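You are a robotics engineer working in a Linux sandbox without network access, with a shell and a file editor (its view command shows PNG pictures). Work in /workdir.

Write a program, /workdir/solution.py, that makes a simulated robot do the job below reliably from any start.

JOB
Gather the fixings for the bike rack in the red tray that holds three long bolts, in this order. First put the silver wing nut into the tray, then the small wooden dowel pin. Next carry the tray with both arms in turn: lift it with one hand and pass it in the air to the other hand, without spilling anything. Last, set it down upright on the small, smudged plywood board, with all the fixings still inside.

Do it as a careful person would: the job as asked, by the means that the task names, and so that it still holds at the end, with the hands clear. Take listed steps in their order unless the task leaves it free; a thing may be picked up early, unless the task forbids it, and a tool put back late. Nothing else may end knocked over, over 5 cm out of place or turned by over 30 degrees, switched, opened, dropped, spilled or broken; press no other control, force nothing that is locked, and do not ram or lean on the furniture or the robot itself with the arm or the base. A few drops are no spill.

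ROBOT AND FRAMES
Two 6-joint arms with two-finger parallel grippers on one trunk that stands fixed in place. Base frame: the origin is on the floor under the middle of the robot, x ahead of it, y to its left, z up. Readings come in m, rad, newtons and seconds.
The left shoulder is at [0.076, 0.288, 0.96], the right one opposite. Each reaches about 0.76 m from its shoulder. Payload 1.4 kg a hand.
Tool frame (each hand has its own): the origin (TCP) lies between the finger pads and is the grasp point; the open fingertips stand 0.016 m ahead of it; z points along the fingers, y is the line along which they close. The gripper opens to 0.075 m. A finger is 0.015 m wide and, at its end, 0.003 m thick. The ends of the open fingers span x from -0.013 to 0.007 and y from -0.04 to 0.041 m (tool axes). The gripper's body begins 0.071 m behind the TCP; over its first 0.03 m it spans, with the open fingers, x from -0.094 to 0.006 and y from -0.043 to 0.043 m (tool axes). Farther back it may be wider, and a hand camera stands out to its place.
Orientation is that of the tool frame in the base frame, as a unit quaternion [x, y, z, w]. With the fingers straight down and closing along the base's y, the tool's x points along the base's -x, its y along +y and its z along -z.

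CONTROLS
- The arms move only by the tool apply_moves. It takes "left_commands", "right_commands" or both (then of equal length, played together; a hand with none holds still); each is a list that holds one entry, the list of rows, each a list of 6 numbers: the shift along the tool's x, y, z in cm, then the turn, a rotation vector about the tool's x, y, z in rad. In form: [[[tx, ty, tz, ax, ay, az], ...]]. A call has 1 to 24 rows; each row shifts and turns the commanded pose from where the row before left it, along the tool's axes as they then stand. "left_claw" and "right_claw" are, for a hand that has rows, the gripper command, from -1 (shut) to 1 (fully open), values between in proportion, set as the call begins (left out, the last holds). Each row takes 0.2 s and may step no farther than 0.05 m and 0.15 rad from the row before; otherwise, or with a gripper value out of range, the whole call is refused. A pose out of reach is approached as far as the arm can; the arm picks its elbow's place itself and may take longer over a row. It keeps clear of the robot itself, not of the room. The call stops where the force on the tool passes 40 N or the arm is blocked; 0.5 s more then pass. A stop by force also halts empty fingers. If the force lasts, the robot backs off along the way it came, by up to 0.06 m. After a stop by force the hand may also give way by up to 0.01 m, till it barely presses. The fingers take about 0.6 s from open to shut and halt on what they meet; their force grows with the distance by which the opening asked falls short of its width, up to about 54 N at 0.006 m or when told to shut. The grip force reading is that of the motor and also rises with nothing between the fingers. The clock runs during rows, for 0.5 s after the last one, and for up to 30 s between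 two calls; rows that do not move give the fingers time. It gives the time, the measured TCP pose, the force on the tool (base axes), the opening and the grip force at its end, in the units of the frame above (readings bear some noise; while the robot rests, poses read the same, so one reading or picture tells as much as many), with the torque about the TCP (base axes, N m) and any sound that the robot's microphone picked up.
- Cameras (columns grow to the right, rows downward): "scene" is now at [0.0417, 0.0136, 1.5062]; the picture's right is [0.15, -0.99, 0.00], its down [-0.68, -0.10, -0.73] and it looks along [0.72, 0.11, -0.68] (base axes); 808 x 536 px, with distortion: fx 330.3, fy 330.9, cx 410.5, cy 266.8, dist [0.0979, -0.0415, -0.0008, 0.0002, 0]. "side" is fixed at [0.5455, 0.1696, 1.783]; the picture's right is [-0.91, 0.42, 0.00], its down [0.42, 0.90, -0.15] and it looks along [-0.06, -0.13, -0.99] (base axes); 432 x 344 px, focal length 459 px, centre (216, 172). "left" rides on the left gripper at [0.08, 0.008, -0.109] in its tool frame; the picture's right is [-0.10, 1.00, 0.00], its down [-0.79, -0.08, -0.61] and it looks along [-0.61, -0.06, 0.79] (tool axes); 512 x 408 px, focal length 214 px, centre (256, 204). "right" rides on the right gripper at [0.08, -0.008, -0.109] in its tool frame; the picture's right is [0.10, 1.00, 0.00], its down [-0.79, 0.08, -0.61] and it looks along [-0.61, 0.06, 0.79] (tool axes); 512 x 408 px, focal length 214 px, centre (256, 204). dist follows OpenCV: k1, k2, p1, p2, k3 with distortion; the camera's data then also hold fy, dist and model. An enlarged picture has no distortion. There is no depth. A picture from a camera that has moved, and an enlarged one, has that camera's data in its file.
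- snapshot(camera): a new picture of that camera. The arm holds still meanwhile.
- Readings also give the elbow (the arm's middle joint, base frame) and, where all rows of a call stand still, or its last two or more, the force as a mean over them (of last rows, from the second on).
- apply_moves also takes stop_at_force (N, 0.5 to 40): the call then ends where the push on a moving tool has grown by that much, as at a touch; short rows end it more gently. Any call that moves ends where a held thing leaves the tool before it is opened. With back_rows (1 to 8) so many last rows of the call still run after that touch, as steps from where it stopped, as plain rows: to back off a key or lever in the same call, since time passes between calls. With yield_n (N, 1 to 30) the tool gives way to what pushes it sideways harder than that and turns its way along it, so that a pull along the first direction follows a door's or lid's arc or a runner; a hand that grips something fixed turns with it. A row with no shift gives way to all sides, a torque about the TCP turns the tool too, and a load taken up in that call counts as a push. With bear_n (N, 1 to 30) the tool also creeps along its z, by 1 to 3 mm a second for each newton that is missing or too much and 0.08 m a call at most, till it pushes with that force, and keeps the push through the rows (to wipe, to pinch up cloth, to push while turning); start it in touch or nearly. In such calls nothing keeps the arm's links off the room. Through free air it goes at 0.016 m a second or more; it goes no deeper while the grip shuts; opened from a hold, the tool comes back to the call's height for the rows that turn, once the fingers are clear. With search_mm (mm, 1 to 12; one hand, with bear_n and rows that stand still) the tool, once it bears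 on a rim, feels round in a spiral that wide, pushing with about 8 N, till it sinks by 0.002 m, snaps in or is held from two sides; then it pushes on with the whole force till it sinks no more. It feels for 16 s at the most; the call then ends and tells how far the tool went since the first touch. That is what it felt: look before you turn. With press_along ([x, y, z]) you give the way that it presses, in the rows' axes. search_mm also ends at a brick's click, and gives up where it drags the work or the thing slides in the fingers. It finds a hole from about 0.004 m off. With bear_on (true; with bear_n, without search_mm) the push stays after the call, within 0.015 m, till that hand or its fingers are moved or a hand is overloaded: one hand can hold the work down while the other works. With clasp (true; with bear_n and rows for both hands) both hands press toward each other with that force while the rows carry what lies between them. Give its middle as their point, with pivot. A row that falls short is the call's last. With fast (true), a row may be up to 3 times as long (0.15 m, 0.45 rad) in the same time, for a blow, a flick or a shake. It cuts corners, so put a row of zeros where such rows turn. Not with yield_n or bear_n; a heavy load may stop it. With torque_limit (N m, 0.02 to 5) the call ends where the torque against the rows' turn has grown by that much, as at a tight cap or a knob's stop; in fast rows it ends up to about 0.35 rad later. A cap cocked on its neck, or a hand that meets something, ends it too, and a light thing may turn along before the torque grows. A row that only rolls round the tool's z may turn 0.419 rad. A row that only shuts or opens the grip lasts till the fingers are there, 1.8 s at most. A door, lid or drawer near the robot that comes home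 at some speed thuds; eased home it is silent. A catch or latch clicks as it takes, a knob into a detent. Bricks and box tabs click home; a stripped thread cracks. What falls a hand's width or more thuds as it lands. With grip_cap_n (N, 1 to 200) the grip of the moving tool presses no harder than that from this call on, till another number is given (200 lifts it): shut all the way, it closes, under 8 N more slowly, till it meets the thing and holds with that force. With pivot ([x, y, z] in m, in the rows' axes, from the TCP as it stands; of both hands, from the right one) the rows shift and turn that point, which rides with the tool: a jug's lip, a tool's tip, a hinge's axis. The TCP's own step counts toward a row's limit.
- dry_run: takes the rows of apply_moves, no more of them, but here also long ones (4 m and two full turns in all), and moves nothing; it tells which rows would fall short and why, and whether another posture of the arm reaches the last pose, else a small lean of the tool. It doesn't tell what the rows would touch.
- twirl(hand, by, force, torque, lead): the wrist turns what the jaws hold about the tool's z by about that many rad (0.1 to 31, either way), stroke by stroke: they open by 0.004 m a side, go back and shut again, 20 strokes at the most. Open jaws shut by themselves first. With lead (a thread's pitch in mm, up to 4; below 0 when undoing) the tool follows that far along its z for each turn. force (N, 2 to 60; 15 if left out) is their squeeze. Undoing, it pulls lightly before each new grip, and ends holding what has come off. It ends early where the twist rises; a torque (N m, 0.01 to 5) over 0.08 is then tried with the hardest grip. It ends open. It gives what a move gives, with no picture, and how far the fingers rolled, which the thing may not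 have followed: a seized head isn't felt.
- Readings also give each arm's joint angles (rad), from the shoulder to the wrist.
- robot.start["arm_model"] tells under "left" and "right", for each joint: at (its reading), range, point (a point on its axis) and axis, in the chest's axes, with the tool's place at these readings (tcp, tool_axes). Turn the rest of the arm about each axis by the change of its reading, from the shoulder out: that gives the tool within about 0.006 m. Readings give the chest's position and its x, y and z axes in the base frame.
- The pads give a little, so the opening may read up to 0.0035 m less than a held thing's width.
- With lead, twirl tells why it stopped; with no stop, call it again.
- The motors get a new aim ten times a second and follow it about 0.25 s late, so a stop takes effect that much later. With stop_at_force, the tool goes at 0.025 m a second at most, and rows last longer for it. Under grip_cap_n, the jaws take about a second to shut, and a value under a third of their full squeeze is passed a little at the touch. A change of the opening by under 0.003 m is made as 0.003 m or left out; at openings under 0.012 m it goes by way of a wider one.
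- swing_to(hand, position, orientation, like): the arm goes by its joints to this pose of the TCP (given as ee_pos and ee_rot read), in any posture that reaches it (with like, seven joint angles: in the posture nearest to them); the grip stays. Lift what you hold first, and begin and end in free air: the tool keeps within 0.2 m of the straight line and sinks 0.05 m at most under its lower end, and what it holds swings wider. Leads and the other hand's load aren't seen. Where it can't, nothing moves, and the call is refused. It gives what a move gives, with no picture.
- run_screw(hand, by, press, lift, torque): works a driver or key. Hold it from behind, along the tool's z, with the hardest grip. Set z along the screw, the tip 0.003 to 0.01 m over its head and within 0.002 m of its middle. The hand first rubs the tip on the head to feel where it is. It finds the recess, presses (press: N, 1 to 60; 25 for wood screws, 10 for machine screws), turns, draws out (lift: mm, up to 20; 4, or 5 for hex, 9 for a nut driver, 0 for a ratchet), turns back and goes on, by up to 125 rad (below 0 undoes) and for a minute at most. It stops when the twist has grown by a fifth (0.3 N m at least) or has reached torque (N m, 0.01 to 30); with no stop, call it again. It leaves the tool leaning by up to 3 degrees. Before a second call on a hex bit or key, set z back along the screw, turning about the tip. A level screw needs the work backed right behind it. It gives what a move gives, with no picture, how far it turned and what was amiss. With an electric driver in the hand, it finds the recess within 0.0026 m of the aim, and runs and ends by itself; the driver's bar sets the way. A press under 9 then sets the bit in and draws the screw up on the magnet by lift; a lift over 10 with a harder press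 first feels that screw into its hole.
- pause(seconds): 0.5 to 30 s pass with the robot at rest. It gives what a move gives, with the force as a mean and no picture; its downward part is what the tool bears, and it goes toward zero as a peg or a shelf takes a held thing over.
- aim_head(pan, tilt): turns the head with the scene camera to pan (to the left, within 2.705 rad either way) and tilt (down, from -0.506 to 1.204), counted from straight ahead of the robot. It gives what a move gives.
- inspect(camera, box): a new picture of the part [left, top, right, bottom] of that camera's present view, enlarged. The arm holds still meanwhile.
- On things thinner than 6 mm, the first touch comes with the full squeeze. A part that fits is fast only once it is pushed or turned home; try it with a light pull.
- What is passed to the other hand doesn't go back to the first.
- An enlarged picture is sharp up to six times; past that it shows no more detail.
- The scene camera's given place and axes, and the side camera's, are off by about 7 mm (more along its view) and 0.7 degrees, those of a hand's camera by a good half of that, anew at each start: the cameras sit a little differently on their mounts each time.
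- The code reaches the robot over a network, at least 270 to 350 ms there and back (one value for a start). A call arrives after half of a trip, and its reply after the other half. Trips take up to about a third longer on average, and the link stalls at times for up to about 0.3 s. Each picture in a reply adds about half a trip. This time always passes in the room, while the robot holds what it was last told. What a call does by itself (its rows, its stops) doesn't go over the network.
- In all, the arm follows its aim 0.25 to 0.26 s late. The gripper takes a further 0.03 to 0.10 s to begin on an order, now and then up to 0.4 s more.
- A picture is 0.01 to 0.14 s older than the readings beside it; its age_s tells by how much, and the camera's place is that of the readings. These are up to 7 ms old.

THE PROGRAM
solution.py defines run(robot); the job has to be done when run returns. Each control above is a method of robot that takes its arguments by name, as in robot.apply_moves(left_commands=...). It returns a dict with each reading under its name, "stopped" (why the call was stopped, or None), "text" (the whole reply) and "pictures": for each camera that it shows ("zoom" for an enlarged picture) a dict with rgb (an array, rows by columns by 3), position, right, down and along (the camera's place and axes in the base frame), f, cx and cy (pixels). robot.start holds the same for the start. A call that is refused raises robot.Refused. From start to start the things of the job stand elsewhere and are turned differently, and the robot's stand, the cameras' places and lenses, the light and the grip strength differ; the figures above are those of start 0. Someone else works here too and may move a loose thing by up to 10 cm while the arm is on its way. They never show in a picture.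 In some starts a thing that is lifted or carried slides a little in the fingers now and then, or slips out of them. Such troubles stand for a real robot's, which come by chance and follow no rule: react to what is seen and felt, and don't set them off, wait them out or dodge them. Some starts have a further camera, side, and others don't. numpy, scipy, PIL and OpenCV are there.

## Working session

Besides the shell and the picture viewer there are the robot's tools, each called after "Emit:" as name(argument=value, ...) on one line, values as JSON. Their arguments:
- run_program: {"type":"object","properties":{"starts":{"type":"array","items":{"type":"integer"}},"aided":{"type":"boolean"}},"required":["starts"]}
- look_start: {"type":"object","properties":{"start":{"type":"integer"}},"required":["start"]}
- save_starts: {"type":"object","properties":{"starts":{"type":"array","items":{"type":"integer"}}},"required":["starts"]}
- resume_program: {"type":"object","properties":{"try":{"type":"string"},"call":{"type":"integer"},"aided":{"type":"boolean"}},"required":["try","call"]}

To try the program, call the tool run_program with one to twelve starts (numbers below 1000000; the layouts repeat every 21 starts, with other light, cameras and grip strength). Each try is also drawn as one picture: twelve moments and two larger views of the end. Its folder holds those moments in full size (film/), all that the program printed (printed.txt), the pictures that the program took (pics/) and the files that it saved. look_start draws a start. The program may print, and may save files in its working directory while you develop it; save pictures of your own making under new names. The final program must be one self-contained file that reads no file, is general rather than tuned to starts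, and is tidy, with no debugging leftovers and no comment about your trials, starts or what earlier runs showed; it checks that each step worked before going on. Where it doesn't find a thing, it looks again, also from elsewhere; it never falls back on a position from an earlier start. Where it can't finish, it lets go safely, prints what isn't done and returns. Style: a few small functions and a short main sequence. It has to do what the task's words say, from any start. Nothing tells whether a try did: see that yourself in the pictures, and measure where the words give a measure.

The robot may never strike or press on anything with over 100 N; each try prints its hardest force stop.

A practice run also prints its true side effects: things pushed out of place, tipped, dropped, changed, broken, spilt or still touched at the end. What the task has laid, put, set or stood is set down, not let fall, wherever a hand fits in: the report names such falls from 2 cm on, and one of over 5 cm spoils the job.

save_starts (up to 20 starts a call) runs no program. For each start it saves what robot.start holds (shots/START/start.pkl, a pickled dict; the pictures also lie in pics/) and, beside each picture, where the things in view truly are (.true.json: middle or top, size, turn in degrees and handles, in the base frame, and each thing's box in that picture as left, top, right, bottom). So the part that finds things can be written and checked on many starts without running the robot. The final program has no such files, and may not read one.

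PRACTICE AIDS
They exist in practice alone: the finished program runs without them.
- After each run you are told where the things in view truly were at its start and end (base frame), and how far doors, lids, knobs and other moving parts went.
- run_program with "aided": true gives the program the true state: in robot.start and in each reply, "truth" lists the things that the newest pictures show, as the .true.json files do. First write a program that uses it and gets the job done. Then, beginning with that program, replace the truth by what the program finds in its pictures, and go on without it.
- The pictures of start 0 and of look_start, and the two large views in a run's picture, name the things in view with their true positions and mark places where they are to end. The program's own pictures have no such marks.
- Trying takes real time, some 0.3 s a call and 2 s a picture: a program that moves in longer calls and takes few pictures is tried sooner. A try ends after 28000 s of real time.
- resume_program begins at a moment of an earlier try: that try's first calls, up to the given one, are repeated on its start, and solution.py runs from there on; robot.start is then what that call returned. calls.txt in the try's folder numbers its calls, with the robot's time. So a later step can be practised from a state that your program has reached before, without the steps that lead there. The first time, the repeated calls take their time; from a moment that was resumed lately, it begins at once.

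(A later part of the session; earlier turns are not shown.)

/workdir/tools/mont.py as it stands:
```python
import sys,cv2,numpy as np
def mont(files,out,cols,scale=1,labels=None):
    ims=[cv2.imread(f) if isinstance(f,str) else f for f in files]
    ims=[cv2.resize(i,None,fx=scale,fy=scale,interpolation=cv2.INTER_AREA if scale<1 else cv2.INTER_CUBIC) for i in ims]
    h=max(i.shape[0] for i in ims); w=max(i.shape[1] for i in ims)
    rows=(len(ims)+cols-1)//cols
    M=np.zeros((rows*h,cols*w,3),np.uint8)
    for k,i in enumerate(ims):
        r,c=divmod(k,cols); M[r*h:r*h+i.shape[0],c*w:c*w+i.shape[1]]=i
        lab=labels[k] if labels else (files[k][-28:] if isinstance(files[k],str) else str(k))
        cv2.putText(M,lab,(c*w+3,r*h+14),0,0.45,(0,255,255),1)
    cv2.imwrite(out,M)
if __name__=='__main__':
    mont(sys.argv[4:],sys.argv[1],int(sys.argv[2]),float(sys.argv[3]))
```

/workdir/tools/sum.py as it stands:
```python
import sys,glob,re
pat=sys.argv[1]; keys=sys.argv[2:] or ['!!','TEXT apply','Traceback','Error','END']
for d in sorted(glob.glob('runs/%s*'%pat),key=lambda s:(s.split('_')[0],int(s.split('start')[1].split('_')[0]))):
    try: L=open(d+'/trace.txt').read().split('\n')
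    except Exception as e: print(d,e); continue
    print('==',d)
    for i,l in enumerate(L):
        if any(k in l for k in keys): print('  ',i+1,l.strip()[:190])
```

```bash
cd /workdir; python3 tools/sum.py 014_ '!!' | cut -c1-120; n=$(grep -n "SETBACK" runs/014_start39/trace.txt | head -1 | cut -d: -f1); sed -n "$((n-28)),$((n+25))p" runs/014_start39/trace.txt | cut -c1-150; grep -n "TRUTH dowel" runs/014_start39/trace.txt | head
```

```text
== runs/014_start23
== runs/014_start24
   360 !! SETBACK the tray isn't on the middle of the board
   475 !! SETBACK the tray isn't on the middle of the board
   593 !! SETBACK the tray isn't on the middle of the board
   712 !! SETBACK the tray isn't on the middle of the board
   821 !! SETBACK the tray isn't on the middle of the board
== runs/014_start26
== runs/014_start32
== runs/014_start33
   69 !! SETBACK the left hand missed the wing nut
== runs/014_start34
== runs/014_start35
   137 !! SETBACK the dowel pin is no longer where it was
== runs/014_start36
== runs/014_start37
   128 !! SETBACK the dowel pin is no longer where it was
== runs/014_start38
   350 !! SETBACK the tray isn't on the middle of the board
   458 !! SETBACK the tray isn't on the middle of the board
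== runs/014_start39
   150 !! SETBACK the dowel pin is no longer where it was
   185 !! SETBACK the dowel pin is out of reach
   220 !! SETBACK the dowel pin is out of reach
   256 !! SETBACK the dowel pin is out of reach
   293 !! SETBACK the dowel pin is out of reach
== runs/014_start40
  76 t106 l [0.573, 0.18, 0.873] y20 l17 r-5 err [-0.2, 0.7, -0.7] [0.0, -0.0, 0.1] room 0.23 op 0.0236 F [3.6, 0.2, 2.6]
  FIT #9 share 0.88 at [602.9, 161.2, 759.8] yaw 119.7 tilt [-1.2, 0.6] moved [2.5, -1.6, -2.2] [-0.6, -1.2, -0.7]
  ALIGN left [9.0, 2.4, 2.6] [1.8, 1.3, -1.5]
  PLAN plan_release left 2.7 [0.576, 0.173, 0.783] y40 l13 r-5
  78 t108 l [0.572, 0.178, 0.873] y40 l13 r-5 err [-0.9, -4.1, 0.8] [0.0, 0.3, -0.6] room 0.19 op 0.0236 F [-9.0, 2.0, -1.4]
  79 GRIP left 0.032 -> 0.0323 0.0
  PLAN plan_pick left 0.1 [0.446, 0.02, 0.777] y71 l-0 r0
  80 t112 l [0.446, 0.02, 0.867] y71 l-0 r0 err [1.7, 2.6, -5.8] [0.9, 0.6, -0.0] room 0.24 op 0.0323 F [4.7, -2.5, 0.1]
  81 t113 l [0.446, 0.02, 0.867] y71 l-0 r0 err [-1.8, 2.1, 0.1] [0.2, 0.2, -0.0] room 0.24 op 0.0323 F [5.5, -3.7, -0.6]
  SEARCH #10 dowel pin 0.97 [443.8, 21.7, 762.0] yaw 71
  PLAN plan_pick left 0.0 [0.444, 0.023, 0.777] y71 l-0 r0
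  83 t115 l [0.444, 0.023, 0.867] y71 l-0 r0 err [-0.3, -0.0, -0.2] [-0.2, -0.3, 0.4] room 0.25 op 0.0323 F [8.6, -4.5, 0.0]
  84 t116 l [0.444, 0.023, 0.817] y71 l-0 r0 err [3.8, -2.5, 8.8] [-0.6, -1.0, 0.1] room 0.25 op 0.0323 F [-1.1, 0.4, 1.2]
  85 t117 l [0.444, 0.023, 0.817] y71 l-0 r0 err [-1.3, 0.4, -1.7] [0.0, 0.3, 0.0] room 0.25 op 0.0323 F [-7.2, 4.9, -0.3]
  SEARCH #11 dowel pin 0.98 [446.2, 21.4, 762.0] yaw 72
  87 t119 l [0.447, 0.022, 0.795] y71 l-0 r0 err [-0.5, -1.4, 1.9] [-0.2, -0.0, -0.4] room 0.25 op 0.0323 F [4.7, -2.1, 1.2]
  88 t120 l [0.447, 0.022, 0.791] y71 l-0 r0 err [-1.1, -1.2, -0.1] [-0.1, -0.1, -0.1] room 0.25 op 0.0323 F [-6.7, 4.3, 1.3]
  89 t121 l [0.447, 0.022, 0.785] y71 l-0 r0 err [-0.7, 0.5, 0.8] [0.0, 0.3, 0.1] room 0.25 op 0.0323 F [-4.8, 2.8, 0.7]
  90 t122 l [0.447, 0.022, 0.78] y71 l-0 r0 err [0.0, -0.4, 1.5] [0.0, 0.3, 0.1] room 0.25 op 0.0323 F [-1.7, 0.9, 3.4]
  91 t123 l [0.447, 0.022, 0.775] y71 l-0 r0 err [-0.2, -0.8, 5.6] [0.0, 0.0, -0.2] room 0.25 op 0.0323 F [1.1, 0.5, 7.3]
  92 t125 l [0.446, 0.021, 0.789] y71 l0 r0 err [-0.6, -0.9, -7.4] [-0.0, 0.0, -0.3] room 0.26 op 0.0323 F [5.7, -2.3, 2.4]
  LOWER left ends at 3.7
      TRUTH dowel pin [0.426, 0.02, 0.764] -102.0 156
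  93 t126 l [0.447, 0.022, 0.817] y71 l-0 r0 err [-5.5, 3.0, -15.4] [0.6, 1.1, 0.0] room 0.25 op 0.0323 F [1.1, -0.6, -2.0]
      TRUTH dowel pin [0.327, -0.062, 0.005] 41.0 180
   TEXT apply_moves None heard: thud
  94 t127 l [0.447, 0.022, 0.817] y71 l-0 r0 err [0.9, 0.7, -0.1] [0.0, 0.0, -0.1] room 0.25 op 0.0323 F [-2.2, 1.7, -3.2]
  SEARCH #12 dowel pin 0.33 [424.8, 16.0, 762.0] yaw 79
!! SETBACK the dowel pin is no longer where it was
  96 GRIP left 0.0323 -> 0.0323 0.1
  97 t130 l [0.448, 0.023, 0.867] y71 l0 r0 err [1.5, -0.8, 1.8] [0.0, 0.2, 0.2] room 0.26 op 0.0323 F [3.3, -1.5, -2.4]
  99 t137 l [0.3, 0.52, 1.0] y34 l17 r0 err [2.2, 2.2, 1.3] [-0.2, -0.9, 0.0] room 0.42 op 0.0323 F [3.1, 2.0, 2.2]
  100 GRIP right 0.0749 -> 0.0749 0.0
  SEARCH  red tray 0.88 [598.8, 161.9, 762.0] yaw 119
  FIT #13 share 0.91 at [600.5, 162.8, 761.9] yaw 120.4 tilt [0.7, -0.0] moved [1.7, 1.0, -0.1] [0.0, 0.7, 1.7]
  GONE_IN dowel pin False 0
  SEARCH  plywood board 0.94 [543.1, -318.0, 762.0] yaw 150
  SEARCH  dowel pin 0.54 [487.6, -322.0, 762.0] yaw 105
  SEARCH  dowel pin 0.56 [746.3, 262.7, 762.0] yaw 1
  SEARCH  dowel pin 0.54 [518.7, -268.6, 762.0] yaw 15
  SEARCH  dowel pin 0.15 [469.4, -105.6, 762.0] yaw 154
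  SEARCH  dowel pin 0.16 [553.7, 19.0, 762.0] yaw 37
  SEARCH  dowel pin 0.34 [419.7, 482.0, 762.0] yaw 88
  SEARCH  dowel pin 0.51 [615.9, -324.3, 762.0] yaw 106
  SEARCH  dowel pin 0.17 [593.5, -108.0, 762.0] yaw 107
  SEARCH  dowel pin 0.50 [697.9, 181.4, 762.0] yaw 131
  SEARCH  dowel pin 0.58 [746.6, 262.1, 762.0] yaw 2
  SEARCH  dowel pin 0.49 [501.0, -259.2, 762.0] yaw 19
  SEARCH  dowel pin 0.70 [542.7, 187.6, 762.0] yaw 112
  PLAN plan_pick left inf [0.547, 0.188, 0.779] y-68 l-0 r-18
  PLAN plan_release left 3.3 [0.576, 0.172, 0.783] y30 l17 r-5
  PLAN plan_pick right inf [0.547, 0.188, 0.779] y-68 l-0 r-18
  PLAN plan_release right inf [0.595, 0.137, 0.783] y120 l-0 r-18
  PLAN plan_release left 3.3 [0.576, 0.172, 0.783] y30 l17 r-5
3:      TRUTH dowel pin [0.439, 0.017, 0.767] -110.0 0
144:      TRUTH dowel pin [0.426, 0.02, 0.764] -102.0 156
146:      TRUTH dowel pin [0.327, -0.062, 0.005] 41.0 180
```

View /workdir/runs/014_start39/film.png

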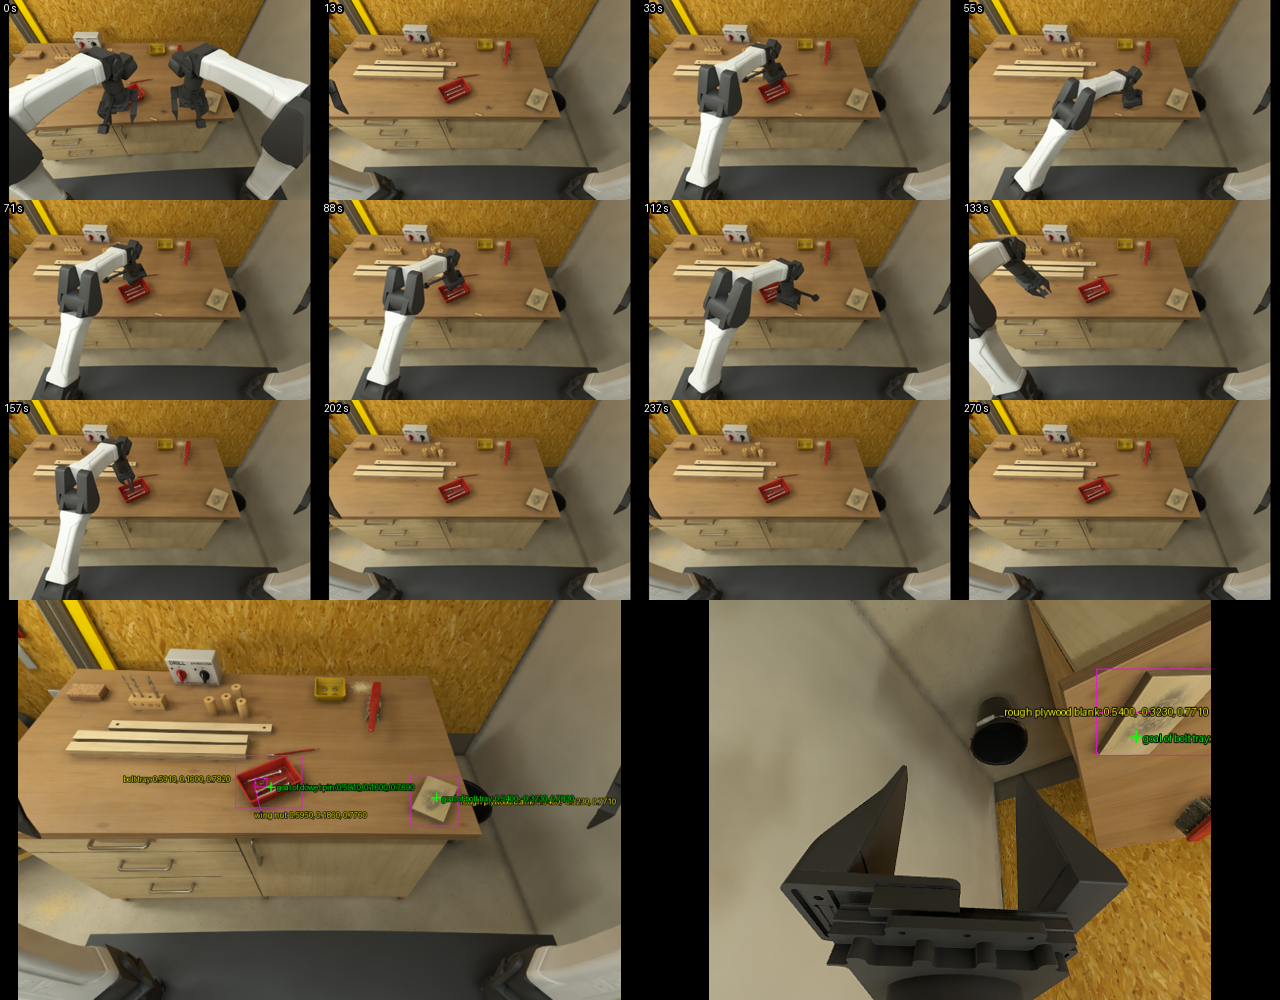

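```bash
cd /workdir; for s in 35 37; do f=runs/014_start$s/trace.txt; n=$(grep -n "SETBACK" $f | head -1 | cut -d: -f1); sed -n "$((n-7)),$((n))p" $f | cut -c1-150; grep -n "TRUTH dowel" $f | head -3; done; sed -n 33,69p runs/014_start33/trace.txt | cut -c1-150; sed -n 354,360p runs/014_start24/trace.txt | cut -c1-150;  sed -n 345,350p runs/014_start38/trace.txt | cut -c1-150; grep "FIT #1 " runs/014_start24/trace.txt runs/014_start38/trace.txt; grep "plywood board" runs/014_start24/trace.txt | head -5;  grep "plywood board" runs/014_start38/trace.txt | head -5
```

```text
  PLAN plan_pick left 0.8 [0.468, 0.188, 0.779] y-11 l13 r-5
  77 t112 l [0.469, 0.195, 0.869] y-11 l13 r-5 err [0.5, -0.5, 6.1] [-0.5, -1.5, -0.1] room 0.83 op 0.0324 F [-7.7, 0.9, -0.9]
  78 t113 l [0.469, 0.195, 0.869] y-11 l13 r-5 err [-1.1, -0.1, -1.6] [-0.0, 0.1, -0.1] room 0.83 op 0.0324 F [-2.7, 0.4, 0.7]
      TRUTH dowel pin [0.465, 0.241, 0.767] 167.0 0
  79 t114 l [0.468, 0.191, 0.819] y-11 l13 r-5 err [2.4, 1.1, 4.3] [-0.0, -0.1, -0.3] room 1.00 op 0.0324 F [0.7, -0.7, 2.3]
      TRUTH dowel pin [0.46, 0.27, 0.767] 169.0 0
  SEARCH #10 dowel pin 0.33 [442.3, 162.4, 762.0] yaw 166
!! SETBACK the dowel pin is no longer where it was
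3:      TRUTH dowel pin [0.471, 0.2, 0.767] 159.0 0
133:      TRUTH dowel pin [0.465, 0.241, 0.767] 167.0 0
135:      TRUTH dowel pin [0.46, 0.27, 0.767] 169.0 0
  PLAN plan_pick left 0.0 [0.486, 0.22, 0.777] y-85 l-0 r0
  70 t102 l [0.486, 0.22, 0.867] y-85 l-0 r0 err [0.7, -1.4, 7.4] [-0.3, -1.2, 0.4] room 0.52 op 0.0324 F [-0.9, 0.6, -0.8]
  71 t103 l [0.486, 0.22, 0.867] y-85 l-0 r0 err [0.7, -1.5, 2.8] [-0.1, -0.3, -0.1] room 0.52 op 0.0324 F [-6.3, 2.4, 0.1]
      TRUTH dowel pin [0.476, 0.189, 0.767] -82.0 0
  72 t105 l [0.486, 0.22, 0.817] y-85 l-0 r0 err [0.5, -0.8, 3.2] [-0.3, -0.6, -0.2] room 0.69 op 0.0324 F [0.4, 1.2, 2.9]
      TRUTH dowel pin [0.484, 0.15, 0.767] -82.0 0
  SEARCH #10 dowel pin 0.28 [470.9, 209.3, 762.0] yaw 20
!! SETBACK the dowel pin is no longer where it was
3:      TRUTH dowel pin [0.467, 0.234, 0.767] -83.0 0
124:      TRUTH dowel pin [0.476, 0.189, 0.767] -82.0 0
126:      TRUTH dowel pin [0.484, 0.15, 0.767] -82.0 0
  FIT #2 share 0.69 at [604.2, 215.0, 755.3] yaw 94.7 tilt [2.1, -0.3] moved [-14.6, -4.2, -6.7] [0.3, 2.1, -0.9]
  ALIGN left [10.5, 4.9, 6.9] [-0.3, -2.1, 0.9]
  PLAN plan_release left 2.7 [0.632, 0.201, 0.782] y96 l-0 r-14
  20 t30 l [0.61, 0.199, 0.872] y96 l-0 r-14 err [2.3, -0.3, 1.2] [0.0, -0.8, 0.5] room 0.19 op 0.075 F [5.6, -0.3, 0.8]
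  21 GRIP left 0.032 -> 0.0323 0.0
  PLAN plan_pick left 1.9 [0.545, -0.006, 0.779] y1 l30 r-5
  22 t36 l [0.545, 0.001, 0.869] y1 l30 r-5 err [-1.9, -0.0, -2.1] [-0.4, 0.6, -0.3] room 0.20 op 0.0323 F [2.9, -2.5, 1.0]
  SEARCH #3 wing nut 0.92 [553.7, 1.1, 762.0] yaw -4
  PLAN plan_pick left 1.4 [0.549, 0.002, 0.779] y-4 l30 r-5
  24 t38 l [0.549, 0.009, 0.869] y-4 l30 r-5 err [-1.6, -2.3, -4.3] [0.9, 0.5, 0.1] room 0.23 op 0.0323 F [1.6, -2.7, -0.3]
  25 t39 l [0.549, 0.005, 0.819] y-4 l30 r-5 err [3.5, -2.4, 15.2] [-0.8, -1.6, -0.3] room 0.31 op 0.0323 F [-3.6, 2.1, 1.5]
  26 t40 l [0.549, 0.005, 0.819] y-4 l30 r-5 err [-1.8, 0.8, -4.3] [0.3, 0.4, -0.2] room 0.31 op 0.0323 F [-9.5, 7.1, 0.4]
  SEARCH #4 wing nut 0.91 [551.2, 2.6, 762.0] yaw 169
  28 t42 l [0.546, 0.005, 0.797] y-4 l30 r-5 err [1.0, 0.7, 1.4] [0.1, 0.3, -0.0] room 0.35 op 0.0323 F [-1.1, 0.1, 1.7]
  29 t43 l [0.546, 0.005, 0.792] y-4 l30 r-5 err [-1.0, 1.2, -4.2] [0.0, 0.0, 0.1] room 0.35 op 0.0323 F [3.6, -2.0, 1.1]
  30 t44 l [0.546, 0.004, 0.782] y-4 l30 r-5 err [-1.6, 1.4, 2.3] [-0.0, 0.2, -0.1] room 0.36 op 0.0324 F [-5.8, 4.6, 2.1]
  31 t45 l [0.546, 0.004, 0.778] y-4 l30 r-5 err [-0.1, 1.0, 5.6] [0.0, 0.3, 0.1] room 0.36 op 0.0324 F [-11.9, 8.3, 4.1]
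  32 t46 l [0.546, 0.004, 0.778] y-4 l30 r-5 err [0.3, 0.1, 5.9] [0.1, 0.2, -0.0] room 0.36 op 0.0324 F [-7.7, 6.4, 6.1]
  33 t47 l [0.546, 0.004, 0.792] y-4 l30 r-5 err [0.2, 0.0, -7.7] [0.1, -0.0, 0.0] room 0.34 op 0.0323 F [-8.9, 5.5, 2.3]
  LOWER left ends at 5.0
  34 t48 l [0.546, 0.007, 0.819] y-4 l30 r-5 err [-2.8, 1.0, -24.0] [0.5, 1.0, 0.1] room 0.32 op 0.0323 F [9.5, -6.5, -3.6]
  35 t50 l [0.546, 0.007, 0.819] y-4 l30 r-5 err [-0.6, 0.1, 1.5] [-0.1, -0.3, 0.1] room 0.32 op 0.0323 F [-0.5, 0.2, -2.7]
  SEARCH #5 wing nut 0.96 [546.1, 3.1, 762.0] yaw -7
  37 t51 l [0.541, 0.006, 0.797] y-4 l30 r-5 err [6.4, -2.1, 16.3] [-0.8, -1.5, -0.1] room 0.38 op 0.0323 F [-2.5, 1.8, 1.0]
  38 t52 l [0.541, 0.007, 0.807] y-4 l30 r-5 err [1.2, 0.1, 3.1] [-0.2, -0.3, -0.1] room 0.37 op 0.0323 F [6.6, -4.2, 0.2]
  39 t54 l [0.541, 0.006, 0.804] y-4 l30 r-5 err [-1.6, 0.3, -0.5] [0.0, 0.4, 0.2] room 0.37 op 0.0323 F [-3.5, 3.6, 0.8]
  40 t54 l [0.541, 0.006, 0.797] y-4 l30 r-5 err [-0.3, -1.1, 0.9] [-0.1, 0.0, 0.2] room 0.38 op 0.0323 F [-6.9, 6.0, 1.2]
  41 t56 l [0.541, 0.005, 0.792] y-4 l30 r-5 err [0.8, -0.3, 1.3] [-0.0, -0.1, -0.1] room 0.38 op 0.0323 F [0.6, -0.4, 1.7]
  42 t57 l [0.541, 0.005, 0.788] y-4 l30 r-5 err [-0.3, 0.7, 1.6] [-0.0, -0.1, -0.1] room 0.39 op 0.0323 F [0.2, 0.2, 1.8]
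  43 t58 l [0.541, 0.005, 0.783] y-4 l30 r-5 err [-0.9, 0.4, -2.9] [0.2, 0.2, -0.1] room 0.39 op 0.0323 F [2.9, -2.1, 0.4]
  44 t59 l [0.541, 0.004, 0.774] y-4 l30 r-5 err [-0.7, 1.1, 4.4] [0.2, 0.2, -0.1] room 0.39 op 0.0324 F [-5.9, 5.0, 3.4]
  45 t60 l [0.541, 0.004, 0.773] y-4 l30 r-5 err [-0.8, 1.1, 5.8] [0.3, 0.0, -0.1] room 0.39 op 0.0324 F [-3.4, 2.5, 6.5]
  46 t61 l [0.54, 0.005, 0.787] y-4 l30 r-4 err [0.1, 0.2, -7.6] [-0.0, -0.0, -0.0] room 0.39 op 0.0324 F [-0.1, -0.4, 4.1]
  LOWER left ends at 0.0
      TRUTH wing nut [0.548, -0.008, 0.772] -4.0 6
  47 GRIP left 0.0 -> 0.002 50.0
!! SETBACK the left hand missed the wing nut
  184 t239 r [0.525, -0.34, 0.855] y19 l34 r6 err [-5.7, 5.3, -14.7] [0.6, 2.5, -0.1] room 1.03 op 0.0324 F [-0.2, 1.4, -2.0]
  185 t240 r [0.525, -0.34, 0.855] y19 l34 r6 err [-0.6, 0.2, 0.4] [0.1, 0.2, -0.1] room 1.03 op 0.0324 F [-0.8, 1.8, -2.0]
  186 t244 r [0.3, -0.52, 1.0] y-34 l17 r0 err [2.9, -0.4, -3.4] [0.5, -0.9, 0.6] room 0.35 op 0.0324 F [-0.2, 0.0, -1.8]
  SEARCH  red tray 1.00 [516.6, -266.8, 762.0] yaw 108
  FIT #29 share 0.94 at [509.2, -264.8, 764.4] yaw 107.8 tilt [0.7, 1.8] moved [-7.5, 2.0, 2.4] [-1.8, 0.7, 0.2]
  SEARCH  plywood board 0.36 [773.0, 283.0, 762.0] yaw -1
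!! SETBACK the tray isn't on the middle of the board
  176 t229 r [0.619, -0.263, 0.855] y-47 l38 r7 err [0.3, -1.0, 0.4] [0.3, -0.0, -0.3] room 0.38 op 0.0324 F [-2.4, -0.2, -1.9]
  177 t234 r [0.3, -0.52, 1.0] y-34 l17 r0 err [0.7, -3.1, 2.1] [0.1, -0.3, -0.2] room 0.29 op 0.0324 F [2.7, -1.0, -0.3]
  SEARCH  red tray 1.00 [686.5, -202.3, 762.0] yaw 41
  FIT #28 share 0.92 at [675.8, -199.4, 770.5] yaw 41.1 tilt [-0.6, 0.4] moved [-10.7, 2.9, 8.5] [-0.4, -0.6, 0.3]
  SEARCH  plywood board 0.29 [743.9, 353.9, 762.0] yaw -0
!! SETBACK the tray isn't on the middle of the board
runs/014_start24/trace.txt:  FIT #1 share 0.94 at [628.9, 121.3, 763.4] yaw 84.7 tilt [-0.2, -0.7] moved [-0.1, -2.9, 1.4] [0.7, -0.3, 6.1]
runs/014_start38/trace.txt:  FIT #1 share 0.98 at [675.5, 190.1, 766.3] yaw 83.9 tilt [0.0, -0.5] moved [-5.1, -2.7, 4.3] [0.5, 0.0, 1.5]
  SEARCH  plywood board 0.96 [502.6, -263.2, 762.0] yaw 108
  SEARCH  plywood board 0.97 [502.6, -263.1, 762.0] yaw 108
  SEARCH  plywood board 0.97 [502.5, -263.0, 762.0] yaw 108
  SEARCH  plywood board 0.97 [502.5, -263.0, 762.0] yaw 108
  SEARCH  plywood board 0.36 [773.0, 283.0, 762.0] yaw -1
  SEARCH  plywood board 0.89 [665.6, -197.3, 762.0] yaw 42
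  SEARCH  plywood board 0.90 [665.3, -197.4, 762.0] yaw 42
  SEARCH  plywood board 0.89 [665.5, -197.3, 762.0] yaw 42
  SEARCH  plywood board 0.89 [665.5, -197.3, 762.0] yaw 42
  SEARCH  plywood board 0.29 [743.9, 353.9, 762.0] yaw -0
```

```bash
cd /workdir; ls runs/014_start33/dbg_0[1-9]*; grep -n MOUNT runs/014_start33/trace.txt; python3 tools/mont.py /tmp/m.png 3 1.0 runs/014_start33/dbg_02* runs/014_start33/dbg_03* runs/014_start33/dbg_04* runs/014_start33/dbg_05* runs/014_start33/dbg_08* runs/014_start33/dbg_09*; sed -n 70,125p runs/014_start33/trace.txt | grep "SEARCH\|ALIGN\|LOWER\|GRIP\|TRUTH" | head -30
```

```text
runs/014_start33/dbg_01_fit.jpg
runs/014_start33/dbg_02_fit.jpg
runs/014_start33/dbg_03_part.jpg
runs/014_start33/dbg_04_part.jpg
runs/014_start33/dbg_05_part.jpg
runs/014_start33/dbg_06_fit.jpg
runs/014_start33/dbg_07_fit.jpg
runs/014_start33/dbg_08_part.jpg
runs/014_start33/dbg_09_part.jpg
8:  MOUNT left [4.1, 1.2, -4.8]
16:  MOUNT right [-11.2, -2.4, 4.3]
      TRUTH wing nut [0.549, -0.009, 0.772] -4.0 0
  48 GRIP left 0.032 -> 0.0319 0.1
  55 GRIP right 0.075 -> 0.075 0.2
  SEARCH  red tray 0.92 [623.4, 219.8, 762.0] yaw 95
  SEARCH  plywood board 0.96 [507.5, -266.4, 762.0] yaw 36
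  SEARCH  wing nut 0.92 [555.9, -5.2, 762.0] yaw -2
  SEARCH  wing nut 0.89 [556.6, -5.0, 762.0] yaw -4
  SEARCH  dowel pin 0.55 [542.1, -213.8, 762.0] yaw -7
  SEARCH  dowel pin 0.92 [479.6, 230.0, 762.0] yaw 150
  ALIGN left [12.3, 6.1, 7.2] [-0.6, -0.8, 1.5]
  67 GRIP left 0.032 -> 0.032 0.0
  SEARCH #8 wing nut 0.90 [558.3, 4.0, 762.0] yaw -5
  SEARCH #9 wing nut 0.99 [557.6, 2.9, 762.0] yaw -4
  LOWER left ends at 4.3
  SEARCH #10 wing nut 0.98 [552.7, 4.8, 762.0] yaw -4
```

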